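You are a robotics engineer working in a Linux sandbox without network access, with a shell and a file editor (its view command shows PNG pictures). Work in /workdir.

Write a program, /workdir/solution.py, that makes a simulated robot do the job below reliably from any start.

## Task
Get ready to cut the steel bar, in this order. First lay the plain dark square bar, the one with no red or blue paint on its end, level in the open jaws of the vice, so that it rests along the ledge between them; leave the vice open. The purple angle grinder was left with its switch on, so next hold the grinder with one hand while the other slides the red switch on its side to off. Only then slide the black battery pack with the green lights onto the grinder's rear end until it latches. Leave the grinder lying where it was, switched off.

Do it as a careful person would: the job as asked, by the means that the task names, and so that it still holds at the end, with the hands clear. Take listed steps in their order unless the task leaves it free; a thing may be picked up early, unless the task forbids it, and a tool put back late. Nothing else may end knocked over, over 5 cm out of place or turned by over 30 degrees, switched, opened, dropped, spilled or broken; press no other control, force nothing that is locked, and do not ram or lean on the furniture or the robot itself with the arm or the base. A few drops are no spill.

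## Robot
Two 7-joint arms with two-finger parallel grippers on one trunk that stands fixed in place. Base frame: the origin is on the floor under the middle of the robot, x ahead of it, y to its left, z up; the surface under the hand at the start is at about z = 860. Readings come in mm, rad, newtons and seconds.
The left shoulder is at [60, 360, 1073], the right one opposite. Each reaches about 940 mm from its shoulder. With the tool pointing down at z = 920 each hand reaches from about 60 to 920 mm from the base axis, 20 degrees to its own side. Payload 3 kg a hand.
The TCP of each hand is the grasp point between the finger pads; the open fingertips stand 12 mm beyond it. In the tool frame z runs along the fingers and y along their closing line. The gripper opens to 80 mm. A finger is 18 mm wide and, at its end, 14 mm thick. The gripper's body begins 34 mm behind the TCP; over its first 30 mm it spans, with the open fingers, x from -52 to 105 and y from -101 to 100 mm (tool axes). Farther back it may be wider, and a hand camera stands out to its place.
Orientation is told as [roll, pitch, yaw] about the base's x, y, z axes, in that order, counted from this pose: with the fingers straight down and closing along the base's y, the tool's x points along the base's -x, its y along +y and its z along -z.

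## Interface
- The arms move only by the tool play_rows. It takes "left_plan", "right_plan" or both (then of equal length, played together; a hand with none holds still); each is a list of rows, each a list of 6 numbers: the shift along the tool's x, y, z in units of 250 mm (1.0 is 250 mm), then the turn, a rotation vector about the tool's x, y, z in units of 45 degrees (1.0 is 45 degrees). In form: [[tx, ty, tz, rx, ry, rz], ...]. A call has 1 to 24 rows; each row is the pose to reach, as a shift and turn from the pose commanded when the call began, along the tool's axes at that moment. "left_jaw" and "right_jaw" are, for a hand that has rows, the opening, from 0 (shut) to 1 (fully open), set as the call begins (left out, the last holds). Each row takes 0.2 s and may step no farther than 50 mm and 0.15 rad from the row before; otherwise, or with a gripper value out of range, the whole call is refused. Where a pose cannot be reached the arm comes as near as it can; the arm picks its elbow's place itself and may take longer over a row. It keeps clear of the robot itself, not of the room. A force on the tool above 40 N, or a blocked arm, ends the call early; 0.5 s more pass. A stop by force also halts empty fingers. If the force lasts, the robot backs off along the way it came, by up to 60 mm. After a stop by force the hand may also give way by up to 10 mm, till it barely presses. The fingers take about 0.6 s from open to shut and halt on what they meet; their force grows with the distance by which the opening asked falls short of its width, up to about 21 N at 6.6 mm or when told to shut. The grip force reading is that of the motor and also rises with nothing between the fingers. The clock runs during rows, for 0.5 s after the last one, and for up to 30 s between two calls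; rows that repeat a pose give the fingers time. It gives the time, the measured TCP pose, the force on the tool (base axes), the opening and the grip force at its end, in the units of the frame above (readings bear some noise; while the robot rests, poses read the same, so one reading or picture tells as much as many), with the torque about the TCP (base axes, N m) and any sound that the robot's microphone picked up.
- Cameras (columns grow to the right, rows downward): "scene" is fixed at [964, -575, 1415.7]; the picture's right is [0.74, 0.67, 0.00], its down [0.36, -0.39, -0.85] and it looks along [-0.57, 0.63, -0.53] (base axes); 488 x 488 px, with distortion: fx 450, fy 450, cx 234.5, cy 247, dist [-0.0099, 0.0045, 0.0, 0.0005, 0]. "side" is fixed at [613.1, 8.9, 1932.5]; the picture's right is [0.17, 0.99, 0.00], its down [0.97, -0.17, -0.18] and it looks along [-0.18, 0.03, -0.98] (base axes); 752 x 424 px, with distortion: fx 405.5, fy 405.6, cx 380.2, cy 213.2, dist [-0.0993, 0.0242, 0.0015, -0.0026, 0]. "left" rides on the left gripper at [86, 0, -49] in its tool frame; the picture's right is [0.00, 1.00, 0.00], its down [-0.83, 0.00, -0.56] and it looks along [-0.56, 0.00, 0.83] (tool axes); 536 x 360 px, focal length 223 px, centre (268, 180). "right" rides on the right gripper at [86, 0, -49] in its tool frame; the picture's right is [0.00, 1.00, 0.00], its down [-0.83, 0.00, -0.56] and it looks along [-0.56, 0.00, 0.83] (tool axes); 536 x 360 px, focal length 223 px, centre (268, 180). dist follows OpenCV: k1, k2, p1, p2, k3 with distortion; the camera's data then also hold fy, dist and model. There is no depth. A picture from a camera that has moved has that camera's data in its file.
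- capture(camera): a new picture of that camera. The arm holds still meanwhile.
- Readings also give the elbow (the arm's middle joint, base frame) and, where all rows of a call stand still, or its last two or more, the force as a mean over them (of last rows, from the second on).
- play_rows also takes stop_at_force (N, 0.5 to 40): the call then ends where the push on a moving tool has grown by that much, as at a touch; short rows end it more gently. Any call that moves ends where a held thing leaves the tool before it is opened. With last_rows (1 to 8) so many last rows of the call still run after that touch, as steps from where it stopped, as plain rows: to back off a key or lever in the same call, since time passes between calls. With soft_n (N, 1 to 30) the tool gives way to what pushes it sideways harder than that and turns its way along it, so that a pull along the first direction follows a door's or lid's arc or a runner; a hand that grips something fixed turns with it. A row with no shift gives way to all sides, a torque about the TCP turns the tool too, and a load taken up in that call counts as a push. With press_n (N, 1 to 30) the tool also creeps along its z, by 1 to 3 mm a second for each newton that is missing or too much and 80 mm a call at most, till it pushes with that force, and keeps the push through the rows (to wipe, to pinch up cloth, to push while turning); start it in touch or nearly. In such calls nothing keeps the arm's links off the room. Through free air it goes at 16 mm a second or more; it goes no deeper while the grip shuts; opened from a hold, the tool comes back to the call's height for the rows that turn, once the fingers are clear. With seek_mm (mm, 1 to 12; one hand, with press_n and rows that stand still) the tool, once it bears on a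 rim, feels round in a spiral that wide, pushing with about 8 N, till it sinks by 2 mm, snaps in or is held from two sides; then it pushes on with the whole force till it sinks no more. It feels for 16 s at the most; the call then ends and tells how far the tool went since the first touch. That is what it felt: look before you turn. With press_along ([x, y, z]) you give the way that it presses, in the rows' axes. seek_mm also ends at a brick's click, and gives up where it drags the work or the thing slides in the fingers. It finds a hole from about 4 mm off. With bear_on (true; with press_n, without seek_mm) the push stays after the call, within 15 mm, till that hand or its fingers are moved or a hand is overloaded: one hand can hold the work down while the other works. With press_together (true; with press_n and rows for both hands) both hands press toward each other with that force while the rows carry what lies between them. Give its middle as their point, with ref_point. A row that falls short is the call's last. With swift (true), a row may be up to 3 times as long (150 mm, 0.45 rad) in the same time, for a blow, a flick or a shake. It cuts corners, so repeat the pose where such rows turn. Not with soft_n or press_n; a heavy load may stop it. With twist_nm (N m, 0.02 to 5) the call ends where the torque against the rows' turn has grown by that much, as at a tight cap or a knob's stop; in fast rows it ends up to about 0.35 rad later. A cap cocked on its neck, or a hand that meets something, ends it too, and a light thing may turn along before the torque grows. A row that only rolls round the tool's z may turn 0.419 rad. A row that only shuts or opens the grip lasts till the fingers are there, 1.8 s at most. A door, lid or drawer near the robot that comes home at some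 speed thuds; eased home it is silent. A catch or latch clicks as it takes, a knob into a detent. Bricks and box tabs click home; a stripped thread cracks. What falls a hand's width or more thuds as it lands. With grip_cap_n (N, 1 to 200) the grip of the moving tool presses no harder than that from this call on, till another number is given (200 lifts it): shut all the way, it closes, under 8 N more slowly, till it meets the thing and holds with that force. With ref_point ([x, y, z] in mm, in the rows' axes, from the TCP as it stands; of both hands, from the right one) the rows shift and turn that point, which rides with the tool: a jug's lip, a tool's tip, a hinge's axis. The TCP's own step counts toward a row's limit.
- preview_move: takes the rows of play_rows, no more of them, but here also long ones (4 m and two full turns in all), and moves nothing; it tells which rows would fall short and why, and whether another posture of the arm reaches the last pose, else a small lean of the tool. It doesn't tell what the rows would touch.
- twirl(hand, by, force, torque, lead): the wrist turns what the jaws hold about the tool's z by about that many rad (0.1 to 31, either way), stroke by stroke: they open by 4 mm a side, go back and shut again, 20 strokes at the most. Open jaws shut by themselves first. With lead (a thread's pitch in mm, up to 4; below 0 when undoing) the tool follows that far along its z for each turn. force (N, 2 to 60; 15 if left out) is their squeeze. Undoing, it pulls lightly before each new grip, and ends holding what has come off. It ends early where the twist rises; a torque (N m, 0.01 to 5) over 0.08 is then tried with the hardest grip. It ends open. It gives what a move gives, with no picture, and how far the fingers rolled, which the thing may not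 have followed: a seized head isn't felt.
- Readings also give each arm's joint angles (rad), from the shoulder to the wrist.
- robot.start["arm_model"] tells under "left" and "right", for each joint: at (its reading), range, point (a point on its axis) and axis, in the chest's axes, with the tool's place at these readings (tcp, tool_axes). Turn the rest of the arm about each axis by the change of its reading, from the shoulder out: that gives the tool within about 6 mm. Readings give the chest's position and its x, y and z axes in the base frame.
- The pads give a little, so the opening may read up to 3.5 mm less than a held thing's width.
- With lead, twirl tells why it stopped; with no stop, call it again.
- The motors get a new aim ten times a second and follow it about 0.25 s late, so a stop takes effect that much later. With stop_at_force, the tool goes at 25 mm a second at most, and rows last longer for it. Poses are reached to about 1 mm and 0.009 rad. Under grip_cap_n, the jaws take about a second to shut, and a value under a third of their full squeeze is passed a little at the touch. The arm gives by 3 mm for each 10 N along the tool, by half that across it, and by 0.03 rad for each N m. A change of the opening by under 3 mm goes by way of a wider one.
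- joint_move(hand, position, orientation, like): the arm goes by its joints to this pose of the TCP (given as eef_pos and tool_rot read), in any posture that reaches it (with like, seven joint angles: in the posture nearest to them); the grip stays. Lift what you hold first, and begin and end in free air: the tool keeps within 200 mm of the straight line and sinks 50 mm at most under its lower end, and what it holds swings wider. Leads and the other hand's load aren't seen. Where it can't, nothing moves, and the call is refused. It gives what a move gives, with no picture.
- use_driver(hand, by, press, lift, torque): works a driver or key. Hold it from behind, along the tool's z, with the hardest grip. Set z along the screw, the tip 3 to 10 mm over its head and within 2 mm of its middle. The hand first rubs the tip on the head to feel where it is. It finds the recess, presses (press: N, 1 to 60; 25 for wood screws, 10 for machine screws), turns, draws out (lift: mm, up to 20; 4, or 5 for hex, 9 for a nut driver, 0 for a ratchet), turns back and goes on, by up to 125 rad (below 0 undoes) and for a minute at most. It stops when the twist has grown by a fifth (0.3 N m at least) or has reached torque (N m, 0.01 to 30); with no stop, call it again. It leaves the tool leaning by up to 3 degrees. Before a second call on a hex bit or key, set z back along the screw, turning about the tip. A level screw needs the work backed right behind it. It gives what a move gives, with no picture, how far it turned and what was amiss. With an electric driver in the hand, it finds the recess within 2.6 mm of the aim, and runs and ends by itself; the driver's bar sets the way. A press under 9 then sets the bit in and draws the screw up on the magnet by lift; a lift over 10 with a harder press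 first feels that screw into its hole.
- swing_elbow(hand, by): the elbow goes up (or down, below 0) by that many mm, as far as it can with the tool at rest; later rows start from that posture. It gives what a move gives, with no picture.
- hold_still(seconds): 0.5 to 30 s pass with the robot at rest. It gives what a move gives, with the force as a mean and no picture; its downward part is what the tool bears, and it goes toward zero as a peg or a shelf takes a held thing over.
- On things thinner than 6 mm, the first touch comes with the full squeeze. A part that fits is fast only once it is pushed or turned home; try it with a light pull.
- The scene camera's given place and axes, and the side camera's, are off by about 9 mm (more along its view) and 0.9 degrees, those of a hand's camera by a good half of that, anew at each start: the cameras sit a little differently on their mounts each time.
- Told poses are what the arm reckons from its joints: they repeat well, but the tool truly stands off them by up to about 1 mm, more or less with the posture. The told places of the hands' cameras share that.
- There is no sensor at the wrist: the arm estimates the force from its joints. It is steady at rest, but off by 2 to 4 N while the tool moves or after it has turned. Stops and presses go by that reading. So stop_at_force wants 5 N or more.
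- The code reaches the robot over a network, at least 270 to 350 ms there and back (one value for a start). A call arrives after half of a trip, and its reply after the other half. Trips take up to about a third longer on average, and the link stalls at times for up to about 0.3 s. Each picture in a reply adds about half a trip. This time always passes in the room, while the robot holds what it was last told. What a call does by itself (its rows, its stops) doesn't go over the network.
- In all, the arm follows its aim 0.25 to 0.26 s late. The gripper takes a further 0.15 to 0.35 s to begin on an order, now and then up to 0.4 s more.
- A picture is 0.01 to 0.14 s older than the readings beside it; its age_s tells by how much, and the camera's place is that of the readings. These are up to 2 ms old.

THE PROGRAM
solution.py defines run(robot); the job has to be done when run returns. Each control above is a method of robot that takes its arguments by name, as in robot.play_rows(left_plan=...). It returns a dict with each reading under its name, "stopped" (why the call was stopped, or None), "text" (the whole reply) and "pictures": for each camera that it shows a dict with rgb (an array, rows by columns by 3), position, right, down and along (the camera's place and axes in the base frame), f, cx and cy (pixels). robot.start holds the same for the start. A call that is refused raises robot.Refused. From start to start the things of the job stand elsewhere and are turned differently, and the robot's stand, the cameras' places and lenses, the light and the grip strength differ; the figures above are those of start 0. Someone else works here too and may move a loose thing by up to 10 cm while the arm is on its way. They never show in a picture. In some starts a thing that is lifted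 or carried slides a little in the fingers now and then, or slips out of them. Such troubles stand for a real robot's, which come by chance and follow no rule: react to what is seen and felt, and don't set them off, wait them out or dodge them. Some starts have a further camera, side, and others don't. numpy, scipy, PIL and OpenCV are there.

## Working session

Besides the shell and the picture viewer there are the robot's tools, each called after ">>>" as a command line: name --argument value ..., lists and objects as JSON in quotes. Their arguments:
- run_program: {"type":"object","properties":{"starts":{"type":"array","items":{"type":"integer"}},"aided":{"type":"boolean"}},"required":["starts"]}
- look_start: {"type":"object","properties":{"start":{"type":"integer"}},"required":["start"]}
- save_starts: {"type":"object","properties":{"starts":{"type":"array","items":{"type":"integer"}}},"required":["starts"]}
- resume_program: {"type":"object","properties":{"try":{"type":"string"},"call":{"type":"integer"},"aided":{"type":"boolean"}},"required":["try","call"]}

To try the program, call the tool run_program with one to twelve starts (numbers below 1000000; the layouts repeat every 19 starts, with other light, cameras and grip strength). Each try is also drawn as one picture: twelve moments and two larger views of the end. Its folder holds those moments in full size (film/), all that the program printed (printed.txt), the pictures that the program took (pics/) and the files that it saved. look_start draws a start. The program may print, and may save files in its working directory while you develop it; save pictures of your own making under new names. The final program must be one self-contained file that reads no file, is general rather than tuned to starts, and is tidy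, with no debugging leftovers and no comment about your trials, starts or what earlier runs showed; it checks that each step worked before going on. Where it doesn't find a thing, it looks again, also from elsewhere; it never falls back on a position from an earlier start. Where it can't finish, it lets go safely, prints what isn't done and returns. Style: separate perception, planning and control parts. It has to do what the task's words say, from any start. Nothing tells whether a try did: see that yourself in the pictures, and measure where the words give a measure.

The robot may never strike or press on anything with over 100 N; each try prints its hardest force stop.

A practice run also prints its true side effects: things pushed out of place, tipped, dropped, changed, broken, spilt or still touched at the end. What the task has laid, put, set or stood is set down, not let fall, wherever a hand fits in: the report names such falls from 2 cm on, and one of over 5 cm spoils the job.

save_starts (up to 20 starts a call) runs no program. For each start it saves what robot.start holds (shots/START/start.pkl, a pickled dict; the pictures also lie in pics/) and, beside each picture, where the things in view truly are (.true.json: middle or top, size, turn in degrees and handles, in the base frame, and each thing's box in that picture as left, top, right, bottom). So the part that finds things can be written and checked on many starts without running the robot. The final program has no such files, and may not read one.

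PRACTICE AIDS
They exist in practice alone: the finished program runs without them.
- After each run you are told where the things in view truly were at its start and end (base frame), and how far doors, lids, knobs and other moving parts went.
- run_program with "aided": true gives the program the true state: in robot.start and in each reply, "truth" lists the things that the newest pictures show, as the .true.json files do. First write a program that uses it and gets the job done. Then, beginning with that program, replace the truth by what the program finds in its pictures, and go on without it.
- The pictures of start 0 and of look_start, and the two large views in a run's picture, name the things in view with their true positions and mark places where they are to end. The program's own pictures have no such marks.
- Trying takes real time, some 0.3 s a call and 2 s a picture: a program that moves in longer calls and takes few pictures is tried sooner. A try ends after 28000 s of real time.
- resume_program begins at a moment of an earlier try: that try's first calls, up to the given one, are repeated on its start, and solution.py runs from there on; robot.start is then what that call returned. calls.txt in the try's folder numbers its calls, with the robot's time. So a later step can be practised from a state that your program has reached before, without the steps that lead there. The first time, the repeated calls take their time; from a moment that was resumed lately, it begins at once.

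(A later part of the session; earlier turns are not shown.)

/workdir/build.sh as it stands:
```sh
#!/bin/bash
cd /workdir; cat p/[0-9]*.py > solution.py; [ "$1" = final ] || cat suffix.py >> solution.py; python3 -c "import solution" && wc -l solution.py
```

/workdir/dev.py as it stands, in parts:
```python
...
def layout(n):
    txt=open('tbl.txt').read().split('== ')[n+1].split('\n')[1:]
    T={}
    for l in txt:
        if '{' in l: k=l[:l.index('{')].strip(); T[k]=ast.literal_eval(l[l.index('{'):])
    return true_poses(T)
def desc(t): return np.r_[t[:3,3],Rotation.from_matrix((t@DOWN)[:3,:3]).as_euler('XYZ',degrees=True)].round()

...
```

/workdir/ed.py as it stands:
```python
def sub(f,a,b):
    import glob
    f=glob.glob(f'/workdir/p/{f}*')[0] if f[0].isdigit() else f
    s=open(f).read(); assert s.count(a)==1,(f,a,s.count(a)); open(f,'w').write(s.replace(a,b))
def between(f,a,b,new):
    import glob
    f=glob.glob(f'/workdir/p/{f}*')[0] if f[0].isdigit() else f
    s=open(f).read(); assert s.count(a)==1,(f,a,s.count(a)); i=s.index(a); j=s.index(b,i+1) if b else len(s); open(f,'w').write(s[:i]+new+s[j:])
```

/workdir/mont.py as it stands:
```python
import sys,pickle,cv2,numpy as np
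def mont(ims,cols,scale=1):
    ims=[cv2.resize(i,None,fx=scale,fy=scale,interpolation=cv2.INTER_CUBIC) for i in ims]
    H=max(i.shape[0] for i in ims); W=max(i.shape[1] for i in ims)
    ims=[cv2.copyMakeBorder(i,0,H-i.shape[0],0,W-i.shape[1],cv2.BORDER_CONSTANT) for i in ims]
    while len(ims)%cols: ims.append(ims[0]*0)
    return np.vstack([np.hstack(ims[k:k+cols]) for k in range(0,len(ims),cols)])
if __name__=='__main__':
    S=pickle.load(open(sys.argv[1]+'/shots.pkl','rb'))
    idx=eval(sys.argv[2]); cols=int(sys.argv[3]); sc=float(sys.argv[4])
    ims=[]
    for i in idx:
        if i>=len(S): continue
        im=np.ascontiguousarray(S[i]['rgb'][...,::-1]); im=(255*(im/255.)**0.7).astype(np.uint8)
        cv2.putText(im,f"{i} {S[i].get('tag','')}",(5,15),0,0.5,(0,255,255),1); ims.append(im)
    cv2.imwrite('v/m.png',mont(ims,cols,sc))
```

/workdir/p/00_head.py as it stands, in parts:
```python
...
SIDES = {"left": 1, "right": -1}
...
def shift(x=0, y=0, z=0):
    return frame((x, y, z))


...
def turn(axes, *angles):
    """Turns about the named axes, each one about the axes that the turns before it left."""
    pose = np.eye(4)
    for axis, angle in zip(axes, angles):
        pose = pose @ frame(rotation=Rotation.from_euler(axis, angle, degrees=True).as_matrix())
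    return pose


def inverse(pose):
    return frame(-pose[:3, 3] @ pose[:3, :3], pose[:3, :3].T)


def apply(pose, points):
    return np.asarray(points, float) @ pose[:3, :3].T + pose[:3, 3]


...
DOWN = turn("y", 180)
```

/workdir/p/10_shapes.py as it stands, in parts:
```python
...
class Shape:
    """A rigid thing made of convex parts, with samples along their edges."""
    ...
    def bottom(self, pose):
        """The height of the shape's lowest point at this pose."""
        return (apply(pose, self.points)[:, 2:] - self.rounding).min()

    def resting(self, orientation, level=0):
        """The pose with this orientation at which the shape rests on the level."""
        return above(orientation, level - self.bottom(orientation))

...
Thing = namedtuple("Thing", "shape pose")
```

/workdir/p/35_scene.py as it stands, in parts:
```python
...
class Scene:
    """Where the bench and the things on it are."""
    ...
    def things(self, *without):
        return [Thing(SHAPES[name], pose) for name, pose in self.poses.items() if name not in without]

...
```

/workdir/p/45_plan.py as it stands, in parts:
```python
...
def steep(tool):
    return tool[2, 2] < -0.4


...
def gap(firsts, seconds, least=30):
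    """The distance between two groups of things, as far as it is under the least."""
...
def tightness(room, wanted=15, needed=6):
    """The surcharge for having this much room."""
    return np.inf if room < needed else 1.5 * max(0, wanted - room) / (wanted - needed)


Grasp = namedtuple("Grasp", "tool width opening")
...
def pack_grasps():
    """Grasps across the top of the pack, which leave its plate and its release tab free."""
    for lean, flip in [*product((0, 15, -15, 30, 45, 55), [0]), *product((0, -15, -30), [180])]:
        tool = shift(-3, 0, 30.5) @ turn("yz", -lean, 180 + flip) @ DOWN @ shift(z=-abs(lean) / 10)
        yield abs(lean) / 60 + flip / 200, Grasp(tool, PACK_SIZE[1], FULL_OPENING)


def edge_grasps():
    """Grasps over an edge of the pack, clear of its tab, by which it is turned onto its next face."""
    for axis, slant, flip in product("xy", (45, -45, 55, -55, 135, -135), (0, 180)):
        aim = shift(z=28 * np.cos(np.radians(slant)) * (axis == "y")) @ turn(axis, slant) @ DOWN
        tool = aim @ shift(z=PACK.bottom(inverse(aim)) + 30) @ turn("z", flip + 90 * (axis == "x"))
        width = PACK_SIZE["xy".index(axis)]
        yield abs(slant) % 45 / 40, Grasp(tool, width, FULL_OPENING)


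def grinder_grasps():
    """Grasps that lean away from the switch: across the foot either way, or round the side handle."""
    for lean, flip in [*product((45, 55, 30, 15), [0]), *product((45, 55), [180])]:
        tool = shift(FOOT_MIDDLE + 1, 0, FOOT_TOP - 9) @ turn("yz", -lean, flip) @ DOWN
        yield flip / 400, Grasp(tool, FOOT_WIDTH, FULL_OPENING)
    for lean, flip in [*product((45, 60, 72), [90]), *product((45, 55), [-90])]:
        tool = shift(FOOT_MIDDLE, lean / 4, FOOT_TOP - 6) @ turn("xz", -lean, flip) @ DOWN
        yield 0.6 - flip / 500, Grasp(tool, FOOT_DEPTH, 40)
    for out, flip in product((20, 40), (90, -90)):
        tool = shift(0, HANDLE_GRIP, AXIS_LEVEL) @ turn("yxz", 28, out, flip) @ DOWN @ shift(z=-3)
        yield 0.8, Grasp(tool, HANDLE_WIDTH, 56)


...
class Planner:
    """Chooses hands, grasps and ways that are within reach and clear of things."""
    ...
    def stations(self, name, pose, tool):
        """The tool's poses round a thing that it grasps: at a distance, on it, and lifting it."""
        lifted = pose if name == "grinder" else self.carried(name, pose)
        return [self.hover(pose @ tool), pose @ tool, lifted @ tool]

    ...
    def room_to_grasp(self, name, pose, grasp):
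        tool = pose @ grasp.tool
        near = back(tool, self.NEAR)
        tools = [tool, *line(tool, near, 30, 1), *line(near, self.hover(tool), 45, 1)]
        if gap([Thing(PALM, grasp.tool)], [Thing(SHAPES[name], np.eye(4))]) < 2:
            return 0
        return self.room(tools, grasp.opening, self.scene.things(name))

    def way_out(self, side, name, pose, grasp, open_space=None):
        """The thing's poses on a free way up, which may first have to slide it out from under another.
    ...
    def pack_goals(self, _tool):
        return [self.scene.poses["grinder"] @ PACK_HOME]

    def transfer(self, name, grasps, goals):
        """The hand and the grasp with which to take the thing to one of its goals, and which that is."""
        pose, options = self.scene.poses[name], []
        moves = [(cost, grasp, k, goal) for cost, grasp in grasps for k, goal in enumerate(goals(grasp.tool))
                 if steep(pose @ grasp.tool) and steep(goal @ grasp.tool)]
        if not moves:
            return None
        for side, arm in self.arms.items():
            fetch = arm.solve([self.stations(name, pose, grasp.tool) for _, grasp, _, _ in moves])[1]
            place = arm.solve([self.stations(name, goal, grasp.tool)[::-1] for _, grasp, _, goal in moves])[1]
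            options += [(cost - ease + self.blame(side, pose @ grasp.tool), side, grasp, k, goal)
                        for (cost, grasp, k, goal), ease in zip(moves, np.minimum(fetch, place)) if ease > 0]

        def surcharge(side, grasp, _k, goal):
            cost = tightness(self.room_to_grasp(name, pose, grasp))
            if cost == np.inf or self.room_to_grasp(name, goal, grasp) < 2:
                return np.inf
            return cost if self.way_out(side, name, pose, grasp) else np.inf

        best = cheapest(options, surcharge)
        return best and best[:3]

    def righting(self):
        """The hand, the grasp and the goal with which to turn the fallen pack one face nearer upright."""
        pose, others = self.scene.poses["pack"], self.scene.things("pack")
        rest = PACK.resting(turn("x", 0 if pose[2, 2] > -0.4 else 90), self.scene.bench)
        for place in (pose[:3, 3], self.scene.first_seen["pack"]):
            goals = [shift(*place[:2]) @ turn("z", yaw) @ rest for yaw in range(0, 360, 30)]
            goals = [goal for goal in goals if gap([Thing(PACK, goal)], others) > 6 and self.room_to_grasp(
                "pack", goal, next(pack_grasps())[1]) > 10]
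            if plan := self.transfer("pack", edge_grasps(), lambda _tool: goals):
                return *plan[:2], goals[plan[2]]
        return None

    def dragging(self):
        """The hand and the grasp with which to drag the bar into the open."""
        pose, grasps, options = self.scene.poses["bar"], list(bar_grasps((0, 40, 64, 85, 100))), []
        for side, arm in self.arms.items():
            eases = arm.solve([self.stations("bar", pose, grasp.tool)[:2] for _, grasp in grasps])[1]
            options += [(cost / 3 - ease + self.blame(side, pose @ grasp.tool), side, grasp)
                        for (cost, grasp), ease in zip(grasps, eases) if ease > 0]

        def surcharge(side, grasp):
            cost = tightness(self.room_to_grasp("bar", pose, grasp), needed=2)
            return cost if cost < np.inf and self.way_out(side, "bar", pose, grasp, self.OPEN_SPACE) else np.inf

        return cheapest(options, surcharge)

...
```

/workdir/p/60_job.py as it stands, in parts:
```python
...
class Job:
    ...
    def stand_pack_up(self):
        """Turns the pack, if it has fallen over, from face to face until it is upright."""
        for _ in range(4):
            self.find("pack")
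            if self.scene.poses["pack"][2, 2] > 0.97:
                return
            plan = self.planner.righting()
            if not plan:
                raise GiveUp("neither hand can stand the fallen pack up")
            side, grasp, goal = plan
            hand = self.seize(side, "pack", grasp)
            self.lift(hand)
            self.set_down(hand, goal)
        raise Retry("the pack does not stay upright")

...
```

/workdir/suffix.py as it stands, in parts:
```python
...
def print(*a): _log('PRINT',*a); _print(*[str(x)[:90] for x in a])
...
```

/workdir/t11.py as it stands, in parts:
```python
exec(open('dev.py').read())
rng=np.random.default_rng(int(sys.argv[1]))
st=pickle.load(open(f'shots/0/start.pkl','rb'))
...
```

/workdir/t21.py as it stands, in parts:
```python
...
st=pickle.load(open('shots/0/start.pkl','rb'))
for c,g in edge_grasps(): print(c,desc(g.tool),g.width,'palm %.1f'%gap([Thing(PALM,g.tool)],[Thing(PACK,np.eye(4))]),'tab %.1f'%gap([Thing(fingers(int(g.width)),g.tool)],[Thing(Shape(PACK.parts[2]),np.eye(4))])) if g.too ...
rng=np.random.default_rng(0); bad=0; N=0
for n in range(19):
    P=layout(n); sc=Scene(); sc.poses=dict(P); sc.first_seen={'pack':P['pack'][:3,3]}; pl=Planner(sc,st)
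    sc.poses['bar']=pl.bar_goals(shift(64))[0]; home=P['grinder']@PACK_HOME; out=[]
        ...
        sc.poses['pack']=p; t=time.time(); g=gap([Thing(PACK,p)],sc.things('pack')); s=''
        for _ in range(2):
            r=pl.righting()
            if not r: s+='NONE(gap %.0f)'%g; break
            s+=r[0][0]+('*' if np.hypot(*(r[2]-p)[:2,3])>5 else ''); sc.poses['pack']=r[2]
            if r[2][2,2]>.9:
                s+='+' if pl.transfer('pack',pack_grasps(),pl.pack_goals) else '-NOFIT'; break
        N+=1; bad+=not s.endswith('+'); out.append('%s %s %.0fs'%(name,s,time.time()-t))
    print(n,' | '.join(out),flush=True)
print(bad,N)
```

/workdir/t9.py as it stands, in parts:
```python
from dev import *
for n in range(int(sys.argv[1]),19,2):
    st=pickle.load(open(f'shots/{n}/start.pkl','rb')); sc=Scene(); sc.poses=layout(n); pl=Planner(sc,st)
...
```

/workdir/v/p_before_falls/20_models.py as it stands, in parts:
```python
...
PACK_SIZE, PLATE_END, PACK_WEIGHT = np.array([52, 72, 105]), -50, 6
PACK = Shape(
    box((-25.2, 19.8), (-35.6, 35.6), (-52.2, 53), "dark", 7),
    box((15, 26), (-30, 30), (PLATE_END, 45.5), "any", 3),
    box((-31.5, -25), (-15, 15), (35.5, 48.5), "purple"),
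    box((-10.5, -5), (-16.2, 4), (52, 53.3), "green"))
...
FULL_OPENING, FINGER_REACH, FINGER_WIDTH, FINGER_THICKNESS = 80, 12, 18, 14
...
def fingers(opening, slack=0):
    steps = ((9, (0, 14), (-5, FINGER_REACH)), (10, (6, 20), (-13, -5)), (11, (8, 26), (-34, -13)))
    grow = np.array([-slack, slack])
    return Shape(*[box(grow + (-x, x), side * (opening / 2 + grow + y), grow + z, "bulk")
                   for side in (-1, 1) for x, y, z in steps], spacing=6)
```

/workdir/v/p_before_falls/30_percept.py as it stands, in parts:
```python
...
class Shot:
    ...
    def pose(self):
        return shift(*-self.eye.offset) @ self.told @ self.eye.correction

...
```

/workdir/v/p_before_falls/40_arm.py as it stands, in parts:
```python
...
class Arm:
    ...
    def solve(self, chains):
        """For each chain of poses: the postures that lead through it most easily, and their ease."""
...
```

```bash
cd /workdir && python3 - <<'E'
from ed import *
between('45','def edge_grasps','def grinder_grasps','''def edge_grasps():
    """Grasps by which a fallen pack is moved or turned onto its next face, clear of its tab."""
    for axis, slant, way, flip in product("xy", (45, 55, 65, 90, 135), (1, -1), (0, 180)):
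        aim = shift(z=28 * np.cos(np.radians(slant)) * (axis == "y")) @ turn(axis, way * slant) @ DOWN
        tool = aim @ shift(z=PACK.bottom(inverse(aim)) + 30) @ turn("z", flip + 90 * (axis == "x"))
        width = PACK_SIZE["xy".index(axis)]
        yield slant % 45 / 40, Grasp(tool, width, min(width + 16, FULL_OPENING))


''')
between('45','    def righting(','    def dragging','''    def handy(self, pack, grasps):
        """Whether the pack would be free at this pose, and easy to take by one of the grasps."""
        if gap([Thing(PACK, pack)], self.scene.things("pack")) < 10:
            return False
        chains = [self.stations("pack", pack, grasp.tool) for grasp in grasps
                  if steep(pack @ grasp.tool) and self.room_to_grasp("pack", pack, grasp) > 12]
        return bool(chains) and any(arm.solve(chains)[1].max() > 0.4 for arm in self.arms.values())

    def righting(self):
        """The hand, grasp and goal that stand the fallen pack up, or lay it where that can be done next."""
        pose, (first, bar) = self.scene.poses["pack"], (self.scene.first_seen[name] for name in ("pack", "bar"))
        places = [pose[:3, 3], *np.linspace(first, bar, 4), *np.linspace(pose[:3, 3], bar, 5)[1:-1]]
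        free = [(cost, grasp) for cost, grasp in edge_grasps()
                if steep(pose @ grasp.tool) and self.room_to_grasp("pack", pose, grasp) > 2]
        upward = [grasp for cost, grasp in edge_grasps() if cost == 0 and steep(grasp.tool)]
        faces = [(np.eye(4), [next(pack_grasps())[1]])]
        faces += [(turn(axis, angle), upward) for axis in "xy" for angle in (90, -90)]
        for face, sequels in faces:
            grasps = [(cost, grasp) for cost, grasp in free if steep(face @ grasp.tool)]
            for x, y, _ in sorted(places, key=lambda place: np.linalg.norm(place - pose[:3, 3])) if grasps else ():
                goals = [shift(x, y) @ PACK.resting(turn("z", yaw) @ face, self.scene.bench)
                         for yaw in range(0, 360, 45)]
                goals = [goal for goal in goals if self.handy(goal, sequels)]
                if plan := self.transfer("pack", grasps, lambda _tool: goals, needed=2):
                    return *plan[:2], goals[plan[2]]
        return None

''')
sub('45','def transfer(self, name, grasps, goals):','def transfer(self, name, grasps, goals, needed=6):')
sub('45','cost = tightness(self.room_to_grasp(name, pose, grasp))','cost = tightness(self.room_to_grasp(name, pose, grasp), needed=needed)')
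sub('t21.py',"{'pack':P['pack'][:3,3]}","{k:v[:3,3] for k,v in P.items()}")
sub('t21.py',"range(2):","range(4):")
sub('t21.py',"for c,g in edge_grasps(): print","for c,g in []: print")
sub('t21.py',"for n in range(19):","for n in range(int(sys.argv[1]),19,2):")
sub('t21.py',"default_rng(0)","default_rng(int(sys.argv[1]))")
E
export OMP_NUM_THREADS=1 OPENBLAS_NUM_THREADS=1; python3 t21.py 0 > v/o0.txt & python3 t21.py 1 > v/o1.txt; wait; cat v/o0.txt v/o1.txt
```

```text
0 side r+ 1s | side r+ 1s | plate l*l*+ 4s | back r+ 2s | top ll+ 2s
2 side NONE(gap 30) 2s | side r+ 1s | plate l+ 1s | back l+ 4s | top rr+ 1s
4 side l+ 1s | side r+ 1s | plate l+ 1s | back r+ 1s | top lr+ 2s
6 side l+ 1s | side NONE(gap 30) 2s | plate r+ 1s | back l+ 6s | top NONE(gap 30) 7s
8 side l+ 1s | side l+ 1s | plate l+ 2s | back r+ 1s | top lr+ 2s
10 side NONE(gap 8) 0s | side NONE(gap 11) 0s | plate NONE(gap 5) 0s | back r+ 1s | top r*l*+ 3s
12 side l+ 2s | side l+ 2s | plate l+ 1s | back l+ 2s | top ll+ 2s
14 side r+ 1s | side r+ 1s | plate r+ 1s | back ll+ 1s | top lr+ 1s
16 side r+ 1s | side r+ 1s | plate r+ 1s | back l+ 2s | top rr+ 1s
18 side r+ 7s | side r+ 1s | plate r+ 1s | back r+ 1s | top ll+ 2s
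6 50
1 side NONE(gap 19) 0s | side NONE(gap 30) 0s | plate NONE(gap 20) 0s | back NONE(gap 6) 1s | top NONE(gap 11) 2s
3 side r*r*+ 3s | side NONE(gap 30) 4s | plate rr*+ 5s | back r*+ 2s | top NONE(gap 15) 2s
5 side l*+ 4s | side l*+ 5s | plate NONE(gap 27) 1s | back l+ 1s | top NONE(gap 3) 1s
7 side l+ 3s | side r+ 2s | plate NONE(gap 5) 0s | back l+ 1s | top r*r*+ 1s
9 side lr+ 3s | side r+ 1s | plate NONE(gap 27) 0s | back l+ 1s | top NONE(gap 16) 2s
11 side r+ 1s | side r+ 1s | plate l+ 2s | back r+ 2s | top lr+ 2s
13 side l+ 2s | side rr+ 7s | plate l+ 1s | back r+ 1s | top l*r*+ 2s
15 side l+ 1s | side r+ 1s | plate r+ 1s | back r+ 1s | top rr+ 2s
17 side r+ 1s | side r+ 1s | plate r+ 1s | back l+ 1s | top NONE(gap 16) 2s
13 45
```

```bash
cd /workdir && python3 - <<'E'
from ed import *
between('45','def edge_grasps','def grinder_grasps','''def edge_grasps():
    """Grasps by which a fallen pack is moved or turned onto its next face, clear of its tab."""
    aims = [(45, 30), (55, 30), (65, 30), (135, 30), (45, 20), (135, 20), (90, 30), (90, 12), (70, 14), (110, 14)]
    for axis, (rank, (slant, depth)), way, flip in product("xy", enumerate(aims), (1, -1), (0, 180)):
        aim = shift(z=28 * np.cos(np.radians(slant)) * (axis == "y")) @ turn(axis, way * slant) @ DOWN
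        tool = aim @ shift(z=PACK.bottom(inverse(aim)) + depth) @ turn("z", flip + 90 * (axis == "x"))
        width = PACK_SIZE["xy".index(axis)]
        yield rank / 8, Grasp(tool, width, min(width + 16, FULL_OPENING))


''')
sub('t21.py',"if not r: s+='NONE(gap %.0f)'%g; break","""if not r:
                p=sc.poses['pack']; G=[x for _,x in edge_grasps() if steep(p@x.tool)]; F=[x for x in G if pl.room_to_grasp('pack',p,x)>2]
                R=[x for x in F if max(a.solve([pl.stations('pack',p,x.tool)])[1][0] for a in pl.arms.values())>0]
                s+='NONE(gap %.0f at %s free %d reach %d)'%(g,p[:2,3].round(),len(F),len(R)); break""")
sub('t21.py',"    print(n,' | '.join(out),flush=True)","    print(n,' | '.join(o for o in out if 'NO' in o),flush=True)")
E
export OMP_NUM_THREADS=1 OPENBLAS_NUM_THREADS=1; python3 t21.py 0 > v/o0.txt & python3 t21.py 1 > v/o1.txt; wait; cat v/o0.txt v/o1.txt; python3 -c "
from dev import *
for c,g in edge_grasps():
    if g.tool[1,1]+g.tool[0,1]>0 and g.tool[1,3]>=-0.1 and c>.4: print(c,desc(g.tool),g.width,'tab %.1f'%gap([Thing(fingers(int(g.width)),g.tool)],[Thing(Shape(PACK.parts[2]),np.eye(4))]))"
```

```text
0 
2 
4 
6 top NONE(gap 30 at [648. -50.] free 16 reach 12) 7s
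8 
10 side NONE(gap 8 at [397. -48.] free 0 reach 0) 0s | side NONE(gap 11 at [376.  -8.] free 4 reach 4) 1s | plate NONE(gap 5 at [384. -35.] free 1 reach 1) 0s
12 
14 
16 
18 
4 50
1 plate NONE(gap 20 at [442.  14.] free 2 reach 2) 1s | back NONE(gap 6 at [421.  -4.] free 4 reach 4) 1s | top NONE(gap 11 at [371.  46.] free 6 reach 6) 2s
3 top NONE(gap 15 at [664.   1.] free 10 reach 2) 3s
5 top NONE(gap 3 at [543. -64.] free 6 reach 6) 3s
7 plate NONE(gap 5 at [387. -59.] free 1 reach 1) 1s
9 plate NONE(gap 27 at [546. -41.] free 1 reach 1) 1s | top NONE(gap 16 at [521.  10.] free 4 reach 4) 2s
11 
13 
15 
17 top NONE(gap 16 at [383. -93.] free 8 reach 8) 2s
9 45
0.5 [ -0.  28.  28. -45.  -0. -90.] 52 tab 4.3
0.625 [  -0.   28.  -28. -135.    0.  -90.] 52 tab 30.0
0.75 [ -0.   6.   0. -90.   0. -90.] 52 tab 24.5
0.875 [ -0.  24.   0. -90.   0. -90.] 52 tab 24.5
1.0 [ -0.  33.  12. -70.   0. -90.] 52 tab 16.1
1.125 [  -0.   33.  -12. -110.    0.  -90.] 52 tab 27.6
0.5 [11.  0. 31. -0. 45.  0.] 72 tab 21.0
0.5 [-16.   0.  36.  -0. -45.   0.] 72 tab 21.0
0.625 [  13.    0.  -33. -180.   45.  180.] 72 tab 30.0
0.625 [ -13.    0.  -32. -180.  -45.  180.] 72 tab 30.0
0.75 [-4.  0.  0.  0. 90.  0.] 72 tab 26.5
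0.75 [ -2.   0.   0.   0. -90.   0.] 72 tab 26.5
0.875 [14.  0.  0.  0. 90.  0.] 72 tab 27.0
0.875 [-20.   0.   0.   0. -90.   0.] 72 tab 26.5
1.0 [21.  0. 17. -0. 70.  0.] 72 tab 24.5
1.0 [-27.   0.  19.  -0. -70.   0.] 72 tab 21.0
1.125 [  22.    0.  -18. -180.   70.  180.] 72 tab 30.0
1.125 [ -21.    0.  -17. -180.  -70.  180.] 72 tab 30.0<sys>:0: UserWarning: Gimbal lock detected. Setting third angle to zero since it is not possible to uniquely determine all angles.
```

```bash
cd /workdir && python3 - <<'E'
from ed import *
sub('45',"(45, 20), (135, 20), (90, 30), (90, 12), (70, 14), (110, 14)]","(90, 30), (90, 12), (45, 22), (135, 22)]")
sub('t21.py',"len(F),len(R)); break","len(F),len(R)); s+=' ways %d'%sum(any(pl.way_out(h,'pack',p,x) for h in SIDES) for x in R); pickle.dump(dict(sc.poses),open(f'v/none_{n}_{name}.pkl','wb')); break")
E
export OMP_NUM_THREADS=1 OPENBLAS_NUM_THREADS=1; python3 t21.py 0 > v/o0.txt & python3 t21.py 1 > v/o1.txt; wait; cat v/o0.txt v/o1.txt | grep -E "NO|^[0-9]+ [0-9]"
```

```text
2 side NONE(gap 30 at [419. -69.] free 4 reach 4) ways 4 3s
6 side NONE(gap 30 at [546. -61.] free 4 reach 0) ways 0 2s | top NONE(gap 30 at [648. -50.] free 16 reach 12) ways 12 19s
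10 side NONE(gap 8 at [397. -48.] free 0 reach 0) ways 0 0s | side NONE(gap 11 at [376.  -8.] free 3 reach 3) ways 3 1s | plate NONE(gap 5 at [384. -35.] free 1 reach 1) ways 1 1s
6 50
1 side NONE(gap 19 at [466.  79.] free 0 reach 0) ways 0 0s | side NONE(gap 30 at [398.  13.] free 2 reach 2) ways 2 1s | plate NONE(gap 20 at [442.  14.] free 1 reach 1) ways 1 1s | back NONE(gap 6 at [421.  -4.] free 2 reach 2) ways 2 1s | top NONE(gap 11 at [371.  46.] free 6 reach 6) ways 6 3s
3 top NONE(gap 15 at [664.   1.] free 10 reach 2) ways 2 5s
5 plate NONE(gap 27 at [434. -99.] free 2 reach 2) ways 2 1s | top NONE(gap 3 at [543. -64.] free 4 reach 4) ways 4 2s
7 plate NONE(gap 5 at [387. -59.] free 1 reach 1) ways 1 1s
9 plate NONE(gap 27 at [546. -41.] free 1 reach 1) ways 1 1s | top NONE(gap 16 at [521.  10.] free 4 reach 4) ways 4 2s
17 top NONE(gap 16 at [383. -93.] free 8 reach 8) ways 8 3s
12 45
```

```bash
cd /workdir && export OMP_NUM_THREADS=1 OPENBLAS_NUM_THREADS=1; cat > t22.py <<'E'
from dev import *
import warnings; warnings.simplefilter('ignore')
st=pickle.load(open('shots/0/start.pkl','rb'))
for n,name in ((9,'plate'),(2,'side'),(6,'top')):
    P=layout(n); sc=Scene(); sc.first_seen={k:v[:3,3] for k,v in P.items()}; sc.poses=pickle.load(open(f'v/none_{n}_{name}.pkl','rb')); pl=Planner(sc,st)
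    old=pl.transfer
    def tr(nm,grasps,goals,needed):
        G=goals(None); print(n,name,len(grasps),'goals',len(G),G and G[0][:3,3].round(),[round(pl.room_to_grasp('pack',sc.poses['pack'],g),1) for _,g in grasps],[round(pl.room_to_grasp('pack',x,grasps[0][1])) for x in G]); return old(nm,grasps,goals,needed)
    pl.transfer=tr; pl.righting()
E
python3 t22.py | awk 'NR<=16 || NR%8==0' | cut -c1-220 | head -30
```

```text
9 plate 1 goals 0 [] [np.float64(2.9)] []
9 plate 1 goals 0 [] [np.float64(2.9)] []
9 plate 1 goals 0 [] [np.float64(2.9)] []
9 plate 1 goals 0 [] [np.float64(2.9)] []
9 plate 1 goals 0 [] [np.float64(2.9)] []
9 plate 1 goals 0 [] [np.float64(2.9)] []
9 plate 1 goals 0 [] [np.float64(2.9)] []
9 plate 1 goals 3 [380. -52. 886.] [np.float64(2.9)] [-15, -17, -16]
2 side 4 goals 4 [419. -69. 896.] [np.float64(17.6), np.float64(19.2), np.float64(19.2), np.float64(19.2)] [0, -15, -13, -22]
2 side 4 goals 3 [380. -99. 896.] [np.float64(17.6), np.float64(19.2), np.float64(19.2), np.float64(19.2)] [-4, -14, -2]
2 side 4 goals 4 [477. -84. 896.] [np.float64(17.6), np.float64(19.2), np.float64(19.2), np.float64(19.2)] [-21, -22, -22, 10]
2 side 4 goals 2 [ 471. -109.  896.] [np.float64(17.6), np.float64(19.2), np.float64(19.2), np.float64(19.2)] [-21, -21]
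2 side 4 goals 3 [536. -99. 896.] [np.float64(17.6), np.float64(19.2), np.float64(19.2), np.float64(19.2)] [-22, -21, -21]
2 side 4 goals 0 [] [np.float64(17.6), np.float64(19.2), np.float64(19.2), np.float64(19.2)] []
2 side 4 goals 0 [] [np.float64(17.6), np.float64(19.2), np.float64(19.2), np.float64(19.2)] []
2 side 4 goals 0 [] [np.float64(17.6), np.float64(19.2), np.float64(19.2), np.float64(19.2)] []
6 top 4 goals 3 [ 430. -115.  896.] [np.float64(9.8), np.float64(2.1), np.float64(9.8), np.float64(3.9)] [-4, -14, -17]
6 top 4 goals 3 [ 430. -115.  896.] [np.float64(2.4), np.float64(7.8), np.float64(2.3), np.float64(8.1)] [-4, -11, -17]
6 top 4 goals 3 [ 430. -115.  886.] [np.float64(30.0), np.float64(30.0), np.float64(30.0), np.float64(30.0)] [-21, -21, -18]
6 top 4 goals 3 [ 430. -115.  892.] [np.float64(14.5), np.float64(14.5), np.float64(17.8), np.float64(17.8)] [-18, -19, -19]
```

```bash
cd /workdir && python3 - <<'E'
from ed import *
between('45','    def righting(','        free = [(cost','''    def open_places(self, count):
        """The places farthest from things on that part of the bench which the job's things have taken up."""
        known = np.array([*self.scene.first_seen.values(), self.pack_goals(None)[0][:3, 3]])
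        xs, ys = np.linspace(known.min(0), known.max(0), 9).T[:2]
        places = np.array(list(product(xs, ys)))
        rims = np.vstack([apply(pose, shape.rim)[:, :2] for shape, pose in self.scene.things("pack")])
        room = np.linalg.norm(places[:, None] - rims, axis=2).min(1)
        strain = abs(np.hypot(*places.T) - 600)
        return places[np.argsort(0.3 * strain - np.minimum(room, 160))[:count]]

    def righting(self):
        """The hand, grasp and goal that stand the fallen pack up, or lay it where that can be done next."""
        pose = self.scene.poses["pack"]
        places = [pose[:2, 3], self.scene.first_seen["pack"][:2], *self.open_places(4)]
''')
sub('45','''            for x, y, _ in sorted(places, key=lambda place: np.linalg.norm(place - pose[:3, 3])) if grasps else ():
                goals = [shift(x, y) @''','''            for place in places if grasps else ():
                goals = [shift(*place) @''')
E
export OMP_NUM_THREADS=1 OPENBLAS_NUM_THREADS=1; python3 t21.py 0 > v/o0.txt & python3 t21.py 1 > v/o1.txt; wait; cat v/o0.txt v/o1.txt | grep -E "NO|^[0-9]+ [0-9]"
```

```text
6 side NONE(gap 30 at [546. -61.] free 4 reach 0) ways 0 3s
10 side NONE(gap 8 at [397. -48.] free 0 reach 0) ways 0 0s
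2 50
1 side NONE(gap 19 at [466.  79.] free 0 reach 0) ways 0 0s
1 45
```

```bash
cd /workdir && ./build.sh
```

```text
1671 solution.py
```

>>> run_program --starts '[14,9]' --aided true

```text
start 14: the program ran to its end; ended at 305 s after 133 calls; force stops 0; side effects: none; picture: runs/019_start14/film.png
truly, at the start (base frame, mm): square steel bar middle [801.0, -275.0, 866.0], turned 128.0 degrees; vice ledge top [532.0, -350.0, 945.0], turned 90.0 degrees; angle grinder middle [494.0, 190.0, 908.0], turned 152.0 degrees; grinder switch middle [461.0, 199.0, 896.0], slid to 12.0 (shut 0.0, open 12.0); vice jaw middle [590.0, -350.0, 925.0], slid to 30.0 (shut 0.0, open 32.0); battery release tab middle [385.0, -178.0, 953.0], turned to -0.0 degrees (shut 0.0, open 14.0); cut-off disc middle [360.0, 213.0, 943.0], turned to -0.0 degrees (shut 0.0, open 360.0); vice screw handle middle [700.0, -350.0, 916.0], turned to 2700.0 degrees (shut 0.0, open 2880.0); battery pack middle [385.0, -150.0, 912.0], turned 90.0 degrees; ear defenders middle [850.0, 400.0, 901.0], turned 90.0 degrees; thin steel bar middle [645.0, -520.0, 864.0], turned -178.0 degrees
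truly, at the end (base frame, mm): square steel bar middle [534.0, -349.0, 951.0], turned 90.0 degrees; vice ledge top [532.0, -350.0, 945.0], turned 90.0 degrees; angle grinder middle [494.0, 190.0, 908.0], turned 152.0 degrees; grinder switch middle [471.0, 193.0, 896.0], slid to 0.0 (shut 0.0, open 12.0); vice jaw middle [590.0, -350.0, 925.0], slid to 30.0 (shut 0.0, open 32.0); vice screw handle middle [700.0, -350.0, 916.0], turned to 2700.0 degrees (shut 0.0, open 2880.0); thin steel bar middle [645.0, -520.0, 864.0], turned -178.0 degrees; offcut tray middle [410.0, -570.0, 877.0], turned 93.0 degrees; flat steel bar middle [650.0, -590.0, 863.0], turned 176.0 degrees; white rag middle [567.0, 635.0, 882.0], its own corners [[588.0, 498.0, 864.0], [591.0, 654.0, 863.0], [480.0, 638.0, 881.0], [732.0, 624.0, 863.0]], 28% lying open; battery release tab middle [624.0, 74.0, 962.0], turned to -0.0 degrees (shut 0.0, open 14.0)
truly, parts that move: grinder switch slides from 0 (shut) to 12 (open) mm: 12 at the start, -0 to 12 on the way, 0 at the end; vice jaw slides from 0 (shut) to 32 (open) mm: 30 at the start, 30 to 30 on the way, 30 at the end; battery release tab turns from 0 (shut) to 14 (open) degrees: -0 at the start, -0 to -0 on the way, -0 at the end; cut-off disc turns from 0 (shut) to 360 (open) degrees: -0 at the start, -0 to -0 on the way, 0 at the end; vice screw handle turns from 0 (shut) to 2880 (open) degrees: 2700 at the start, 2700 to 2700 on the way, 2700 at the end
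Trying again: the pack slipped out of the fingers.
Done.

start 9: the program ran to its end; ended at 287 s after 123 calls; force stops 0; side effects: none; picture: runs/019_start9/film.png
truly, at the start (base frame, mm): square steel bar middle [684.0, -135.0, 866.0], turned 129.0 degrees; vice ledge top [482.0, -200.0, 945.0], turned 90.0 degrees; angle grinder middle [526.0, 185.0, 908.0], turned 141.0 degrees; grinder switch middle [494.0, 200.0, 896.0], slid to 12.0 (shut 0.0, open 12.0); vice jaw middle [540.0, -200.0, 925.0], slid to 30.0 (shut 0.0, open 32.0); cut-off disc middle [398.0, 234.0, 943.0], turned to 0.0 degrees (shut 0.0, open 360.0); battery release tab middle [380.0, -80.0, 953.0], turned to -0.0 degrees (shut 0.0, open 14.0); vice screw handle middle [650.0, -200.0, 916.0], turned to 2700.0 degrees (shut 0.0, open 2880.0); battery pack middle [380.0, -52.0, 912.0], turned 90.0 degrees; thin steel bar middle [595.0, -370.0, 864.0], turned -178.0 degrees; ear defenders middle [800.0, 550.0, 901.0], turned 90.0 degrees
truly, at the end (base frame, mm): square steel bar middle [486.0, -199.0, 951.0], turned 91.0 degrees; vice ledge top [482.0, -200.0, 945.0], turned 90.0 degrees; angle grinder middle [526.0, 183.0, 908.0], turned 141.0 degrees; grinder switch middle [504.0, 191.0, 896.0], slid to 0.0 (shut 0.0, open 12.0); battery release tab middle [631.0, 45.0, 962.0], turned to -0.0 degrees (shut 0.0, open 14.0); battery pack middle [610.0, 62.0, 921.0], turned 141.0 degrees; vice screw handle middle [650.0, -200.0, 916.0], turned to 2700.0 degrees (shut 0.0, open 2880.0); vice jaw middle [540.0, -200.0, 925.0], slid to 30.0 (shut 0.0, open 32.0); cut-off disc middle [399.0, 233.0, 943.0], turned to -0.0 degrees (shut 0.0, open 360.0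); quench pot middle [370.0, -610.0, 925.0], turned 90.0 degrees; offcut tray middle [360.0, -420.0, 877.0], turned 93.0 degrees; wire brush middle [590.0, -540.0, 880.0], turned 178.0 degrees
truly, parts that move: grinder switch slides from 0 (shut) to 12 (open) mm: 12 at the start, -0 to 12 on the way, 0 at the end; vice jaw slides from 0 (shut) to 32 (open) mm: 30 at the start, 30 to 30 on the way, 30 at the end; cut-off disc turns from 0 (shut) to 360 (open) degrees: 0 at the start, 0 to 0 on the way, -0 at the end; battery release tab turns from 0 (shut) to 14 (open) degrees: -0 at the start, -0 to -0 on the way, -0 at the end; vice screw handle turns from 0 (shut) to 2880 (open) degrees: 2700 at the start, 2700 to 2700 on the way, 2700 at the end
Done.
```

```bash
cd /workdir && sed -n '/left the tool/,$p' runs/019_start14/log.txt | grep -v capture | uniq -f1 | cut -c1-170 | head -60; grep -E "pick|drag|transfer" runs/019_start9/log.txt | cut -c1-170
```

```text
 197.9 89 play l [ 384.7 -152.4 1010.7    0.1    0.2  -90.6] F [-0.6 -0.9  0.9] w 0.0 n17 g- stopped in row 10 (left hand): the held thing left the tool; the commanded po
 197.9 PRINT Trying again: the pack slipped out of the fingers.
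 199.7 90 play l [ 384.4 -152.6 1010.1    0.     0.2  -90.6] F [-0.3 -1.5  0.8] w 24.1 n3 g- jaw 0.30  
 202.0 91 join l [ 561.6  288.  1158.5    6.6    4.6  -44.4] F [0.2 0.2 0.5] w 24.1 dq 0.06  
 204.7 92 join l [ 330.9  619.5 1250.3    0.2   -0.1   -0. ] F [ 0.7  2.7 -1.8] w 24.1 dq 0.01  
 207.6 93 join r [ 354.1 -152.1 1142.7    0.    19.2    0.2] F [-0.3  0.4 -1.1] w 80.1 dq 0.01  
 210.9 95 join r [ 375.7 -181.9 1142.6   -0.    19.2   72.1] F [-3.5 -0.1 -0.2] w 80.1 dq 0.01  
 214.3 97 join r [ 409.7 -170.9 1143.1   -0.1   18.9  143.9] F [-1.9 -0.2 -1.6] w 80.1 dq 0.01  
 217.8 99 join r [ 409.9 -135.  1143.1    0.3   19.2 -143.9] F [-1.2  0.5 -0.6] w 80.1 dq 0.03  
 225.9 101 join r [ 375.5 -123.3 1143.1   -0.1   19.1  -72. ] F [-1.9 -0.7 -1.4] w 80.1 dq 0.02  
 225.9    pick pack True [0.83, 0.77, 0.77, 0.69] [ 381.8 -152.7  912.1    0.2    0.1   89.6] err [-0.7  0.2 -0.4 -0.4] (5.0s)
 225.9    pick pack True [0.83, 0.77, 0.64, 0.35] [ 381.8 -152.7  912.1    0.2    0.1   89.6] err [-0.7  0.2 -0.4 -0.4] (0.3s)
 225.9    transfer pack ('right', array([ -3. ,   0. ,  30.5,   0. ,  -0. , 180. ]), 0) (0.2s)
 238.2 103 join r [ 383.2 -156.2 1087.9   -0.1   -0.1  -90.6] F [-2.7  1.   0.2] w 80.1 dq 0.01  
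 238.2    track pack True [0.86] [ 382.  -152.9  912.1    0.2    0.1   89.4] err [-0.9 -0.  -0.4 -0.6] (0.0s)
 243.0 105 play r [ 381.9 -155.2 1002.3   -0.1    0.   -90.5] F [ 1.7 -0.9  1.1] w 80.1 n9 g9  
 243.0    track pack True [0.68, 0.68, 0.25] [ 382.4 -152.4  912.     0.2    0.1   89.5] err [-0.4 -0.4 -0.5 -0.5] (0.2s)
 245.1 107 play r [ 383.1 -154.8 1002.4   -0.6   -0.2  -90.5] F [1.8 0.2 0.8] w 80.1 n2 g-  
 246.4 108 play r [ 382.1 -155.3 1002.2   -0.1   -0.   -90. ] F [ 1.5 -0.1  0.4] w 80.1 n2 g-  
 249.7 109 play r [ 382.7 -156.   943.3   -0.2   -0.1  -90.5] F [-0.3  1.2  1. ] w 80.1 n6 g9  
 251.6 110 play r [ 382.2 -155.8  943.3   -0.1   -0.2  -90.5] F [-1.6  0.3 -0.2] w 72.1 n3 g- jaw 0.00  
 255.9    TRUTH {'name': 'battery pack', 'centre': [383.0, -152.0, 1066.0], 'yaw': 90.0, 'tilt': 0}
 255.9 111 play r [ 383.  -155.7 1096.8   -0.1   -0.3  -90.5] F [-1.1  0.8 -7.2] w 72.1 n17 g-  
 255.9    in_hand pack [-0.  -0.  -0.7  0.1  0.1 -0.2] err [-0.6 -0.2 -1.7 -0.7] (0.0s)
 260.7    TRUTH {'name': 'battery pack', 'centre': [598.0, 87.0, 1067.0], 'yaw': 153.0, 'tilt': 0}
 260.7 113 join r [ 601.5   85.5 1098.2   -0.2   -0.3  -27.3] F [-1.2 -0.3 -7.8] w 72.1 dq 0.00  
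 262.0    TRUTH {'name': 'battery pack', 'centre': [625.0, 73.0, 1067.0], 'yaw': 153.0, 'tilt': 0}
 262.0 114 play r [ 627.7   71.4 1097.8   -0.2   -0.3  -27.3] F [-1.4 -0.9 -7. ] w 72.1 n2 g-  
 262.0    in_hand pack [-0.8  0.2 -1.4  0.1  0.9  0.1] err [-0.2  0.1 -2.9 -0.3] (0.0s)
 262.0    track grinder True [0.81] [360.3 212.2 859.5   0.2   0.3 152.3] err [-1.2  0.9 -0.5  0.3] (0.0s)
 264.3    TRUTH {'name': 'battery pack', 'centre': [601.0, 87.0, 1029.0], 'yaw': 152.0, 'tilt': 1}
 264.3 116 play r [ 604.6   84.7 1060.2   -0.1    0.8  -27.8] F [ 0.  -0.9 -5.7] w 72.1 n4 g-  
 266.2    TRUTH {'name': 'battery pack', 'centre': [601.0, 87.0, 1005.0], 'yaw': 152.0, 'tilt': 1}
 266.2 117 play r [ 604.6   84.7 1035.5   -0.2    0.8  -27.8] F [ 0.9  1.4 -6.5] w 72.1 n5 g9  
 269.6    TRUTH {'name': 'battery pack', 'centre': [601.0, 87.0, 980.0], 'yaw': 152.0, 'tilt': 1}
 269.6 118 play r [ 604.6   84.8 1010.8   -0.2    0.8  -27.8] F [-1.   0.  -4.9] w 72.1 n13 g6  
 272.5    TRUTH {'name': 'battery pack', 'centre': [599.0, 86.0, 934.0], 'yaw': 153.0, 'tilt': 1}
 272.5 119 play r [603.   84.3 964.9  -0.2   0.7 -27.3] F [ 0.8 -0.4 -5.4] w 72.1 n10 g9  
 275.8    TRUTH {'name': 'battery pack', 'centre': [600.0, 87.0, 921.0], 'yaw': 152.0, 'tilt': 0}
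 275.8 120 play r [602.9  85.  952.5  -0.1   0.5 -27.8] F [-1.3 -1.2  1.9] w 72.1 n12 g10  snap
 278.5 121 play r [602.9  85.  952.5  -0.1   0.5 -27.8] F [0.5 0.2 0. ] w 80.1 n3 g- jaw 1.00  
 281.2 122 play r [ 604.5   84.7 1007.2   -0.4    0.9  -27.8] F [-2.  -0.7 -1.5] w 80.1 n5 g-  
 281.2    track grinder True [0.67, 0.25] [361.3 213.3 859.6   0.2   0.3 151.9] err [-1.6 -0.4 -0.4 -0.1] (0.7s)
 281.2    track pack True [0.91] [599.1  86.9 921.6   0.2   0.3 152.1] err [0.7 0.5 0.1 0.1] (0.0s)
 281.2    shows_pack_fitted True [ 0.8 -0.4 -0.3  0.   0.   0.2] (0.7s)
 285.6 124 join r [ 503.2 -350.  1143.1    0.1   19.4   -0.2] F [ 0.3 -1.3 -1.5] w 80.1 dq 0.07  
 288.9 126 join r [ 524.3 -378.6 1143.1   -0.1   19.2   72.2] F [ 0.4  0.  -1.6] w 80.1 dq 0.05  
 292.4 128 join r [ 558.2 -367.2 1143.3    0.    19.4  144.1] F [-0.3 -0.8 -2.4] w 80.1 dq 0.00  
 295.9 130 join r [ 558.6 -331.3 1142.6   -0.2   19.3 -144.1] F [ 1.3 -2.1 -0.5] w 80.1 dq 0.00  
 303.8 132 join r [ 524.3 -320.6 1143.1   -0.1   19.   -72. ] F [ 0.4 -0.6  1. ] w 80.1 dq 0.04  
 303.8    pick bar True [0.76, 0.75, 0.75, 0.75] [ 533.6 -349.1  951.2   -0.5    0.    90.1] err [-0.1  0.4  0.2  0.1] (10.9s)
 303.8    pick bar True [0.61, 0.61] [ 533.6 -349.1  951.2   -0.5    0.    90.1] err [-0.1  0.4  0.2  0.1] (0.2s)
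 303.8    on_ledge True (0.0s)
 303.8 PRINT Done.
  68.4    pick vice True [0.65, 0.32, 0.31] [ 481.4 -199.1  861.1   -0.1    0.     0.1] err [-0.6  0.9  1.1  0.1] (1.7s)
  68.4    pick grinder True [0.82, 0.31, 0.11] [398.  234.2 860.2  -0.    0.3 141. ] err [ 0.8  0.2  0.2 -0. ] (1.8s)
  68.4    pick pack True [0.75, 0.13, 0.12] [379.6 -51.6 912.9   0.   -0.1  89.4] err [ 0.4  0.4  0.4 -0.6] (0.7s)
  68.4    pick bar True [0.92, 0.92, 0.92, 0.78] [ 683.3 -134.1  866.3    0.     0.1  129.1] err [ 1.1 -0.   0.3  0.1] (4.5s)
  68.4    transfer bar None (2.3s)
  68.4    dragging ('right', array([100. ,   0. ,   9.4,   0. ,  20. ,   0. ])) (3.4s)
 134.7    pick bar True [0.9, 0.9, 0.9, 0.9] [760.3 -70.7 867.8  -5.8  -0.  129.3] err [ 1.4 -0.3  1.8  0.3] (9.2s)
 134.7    pick bar True [0.9, 0.9] [760.3 -70.7 867.8  -5.9  -0.  129.3] err [ 1.4 -0.3  1.8  0.3] (0.1s)
 134.7    transfer bar ('right', array([64.,  0.,  7.,  0., -0.,  0.]), 0) (0.7s)
 234.8    transfer pack ('left', array([ -3. ,   0. ,  30.5,   0. ,  -0. , 180. ]), 0) (0.2s)
```

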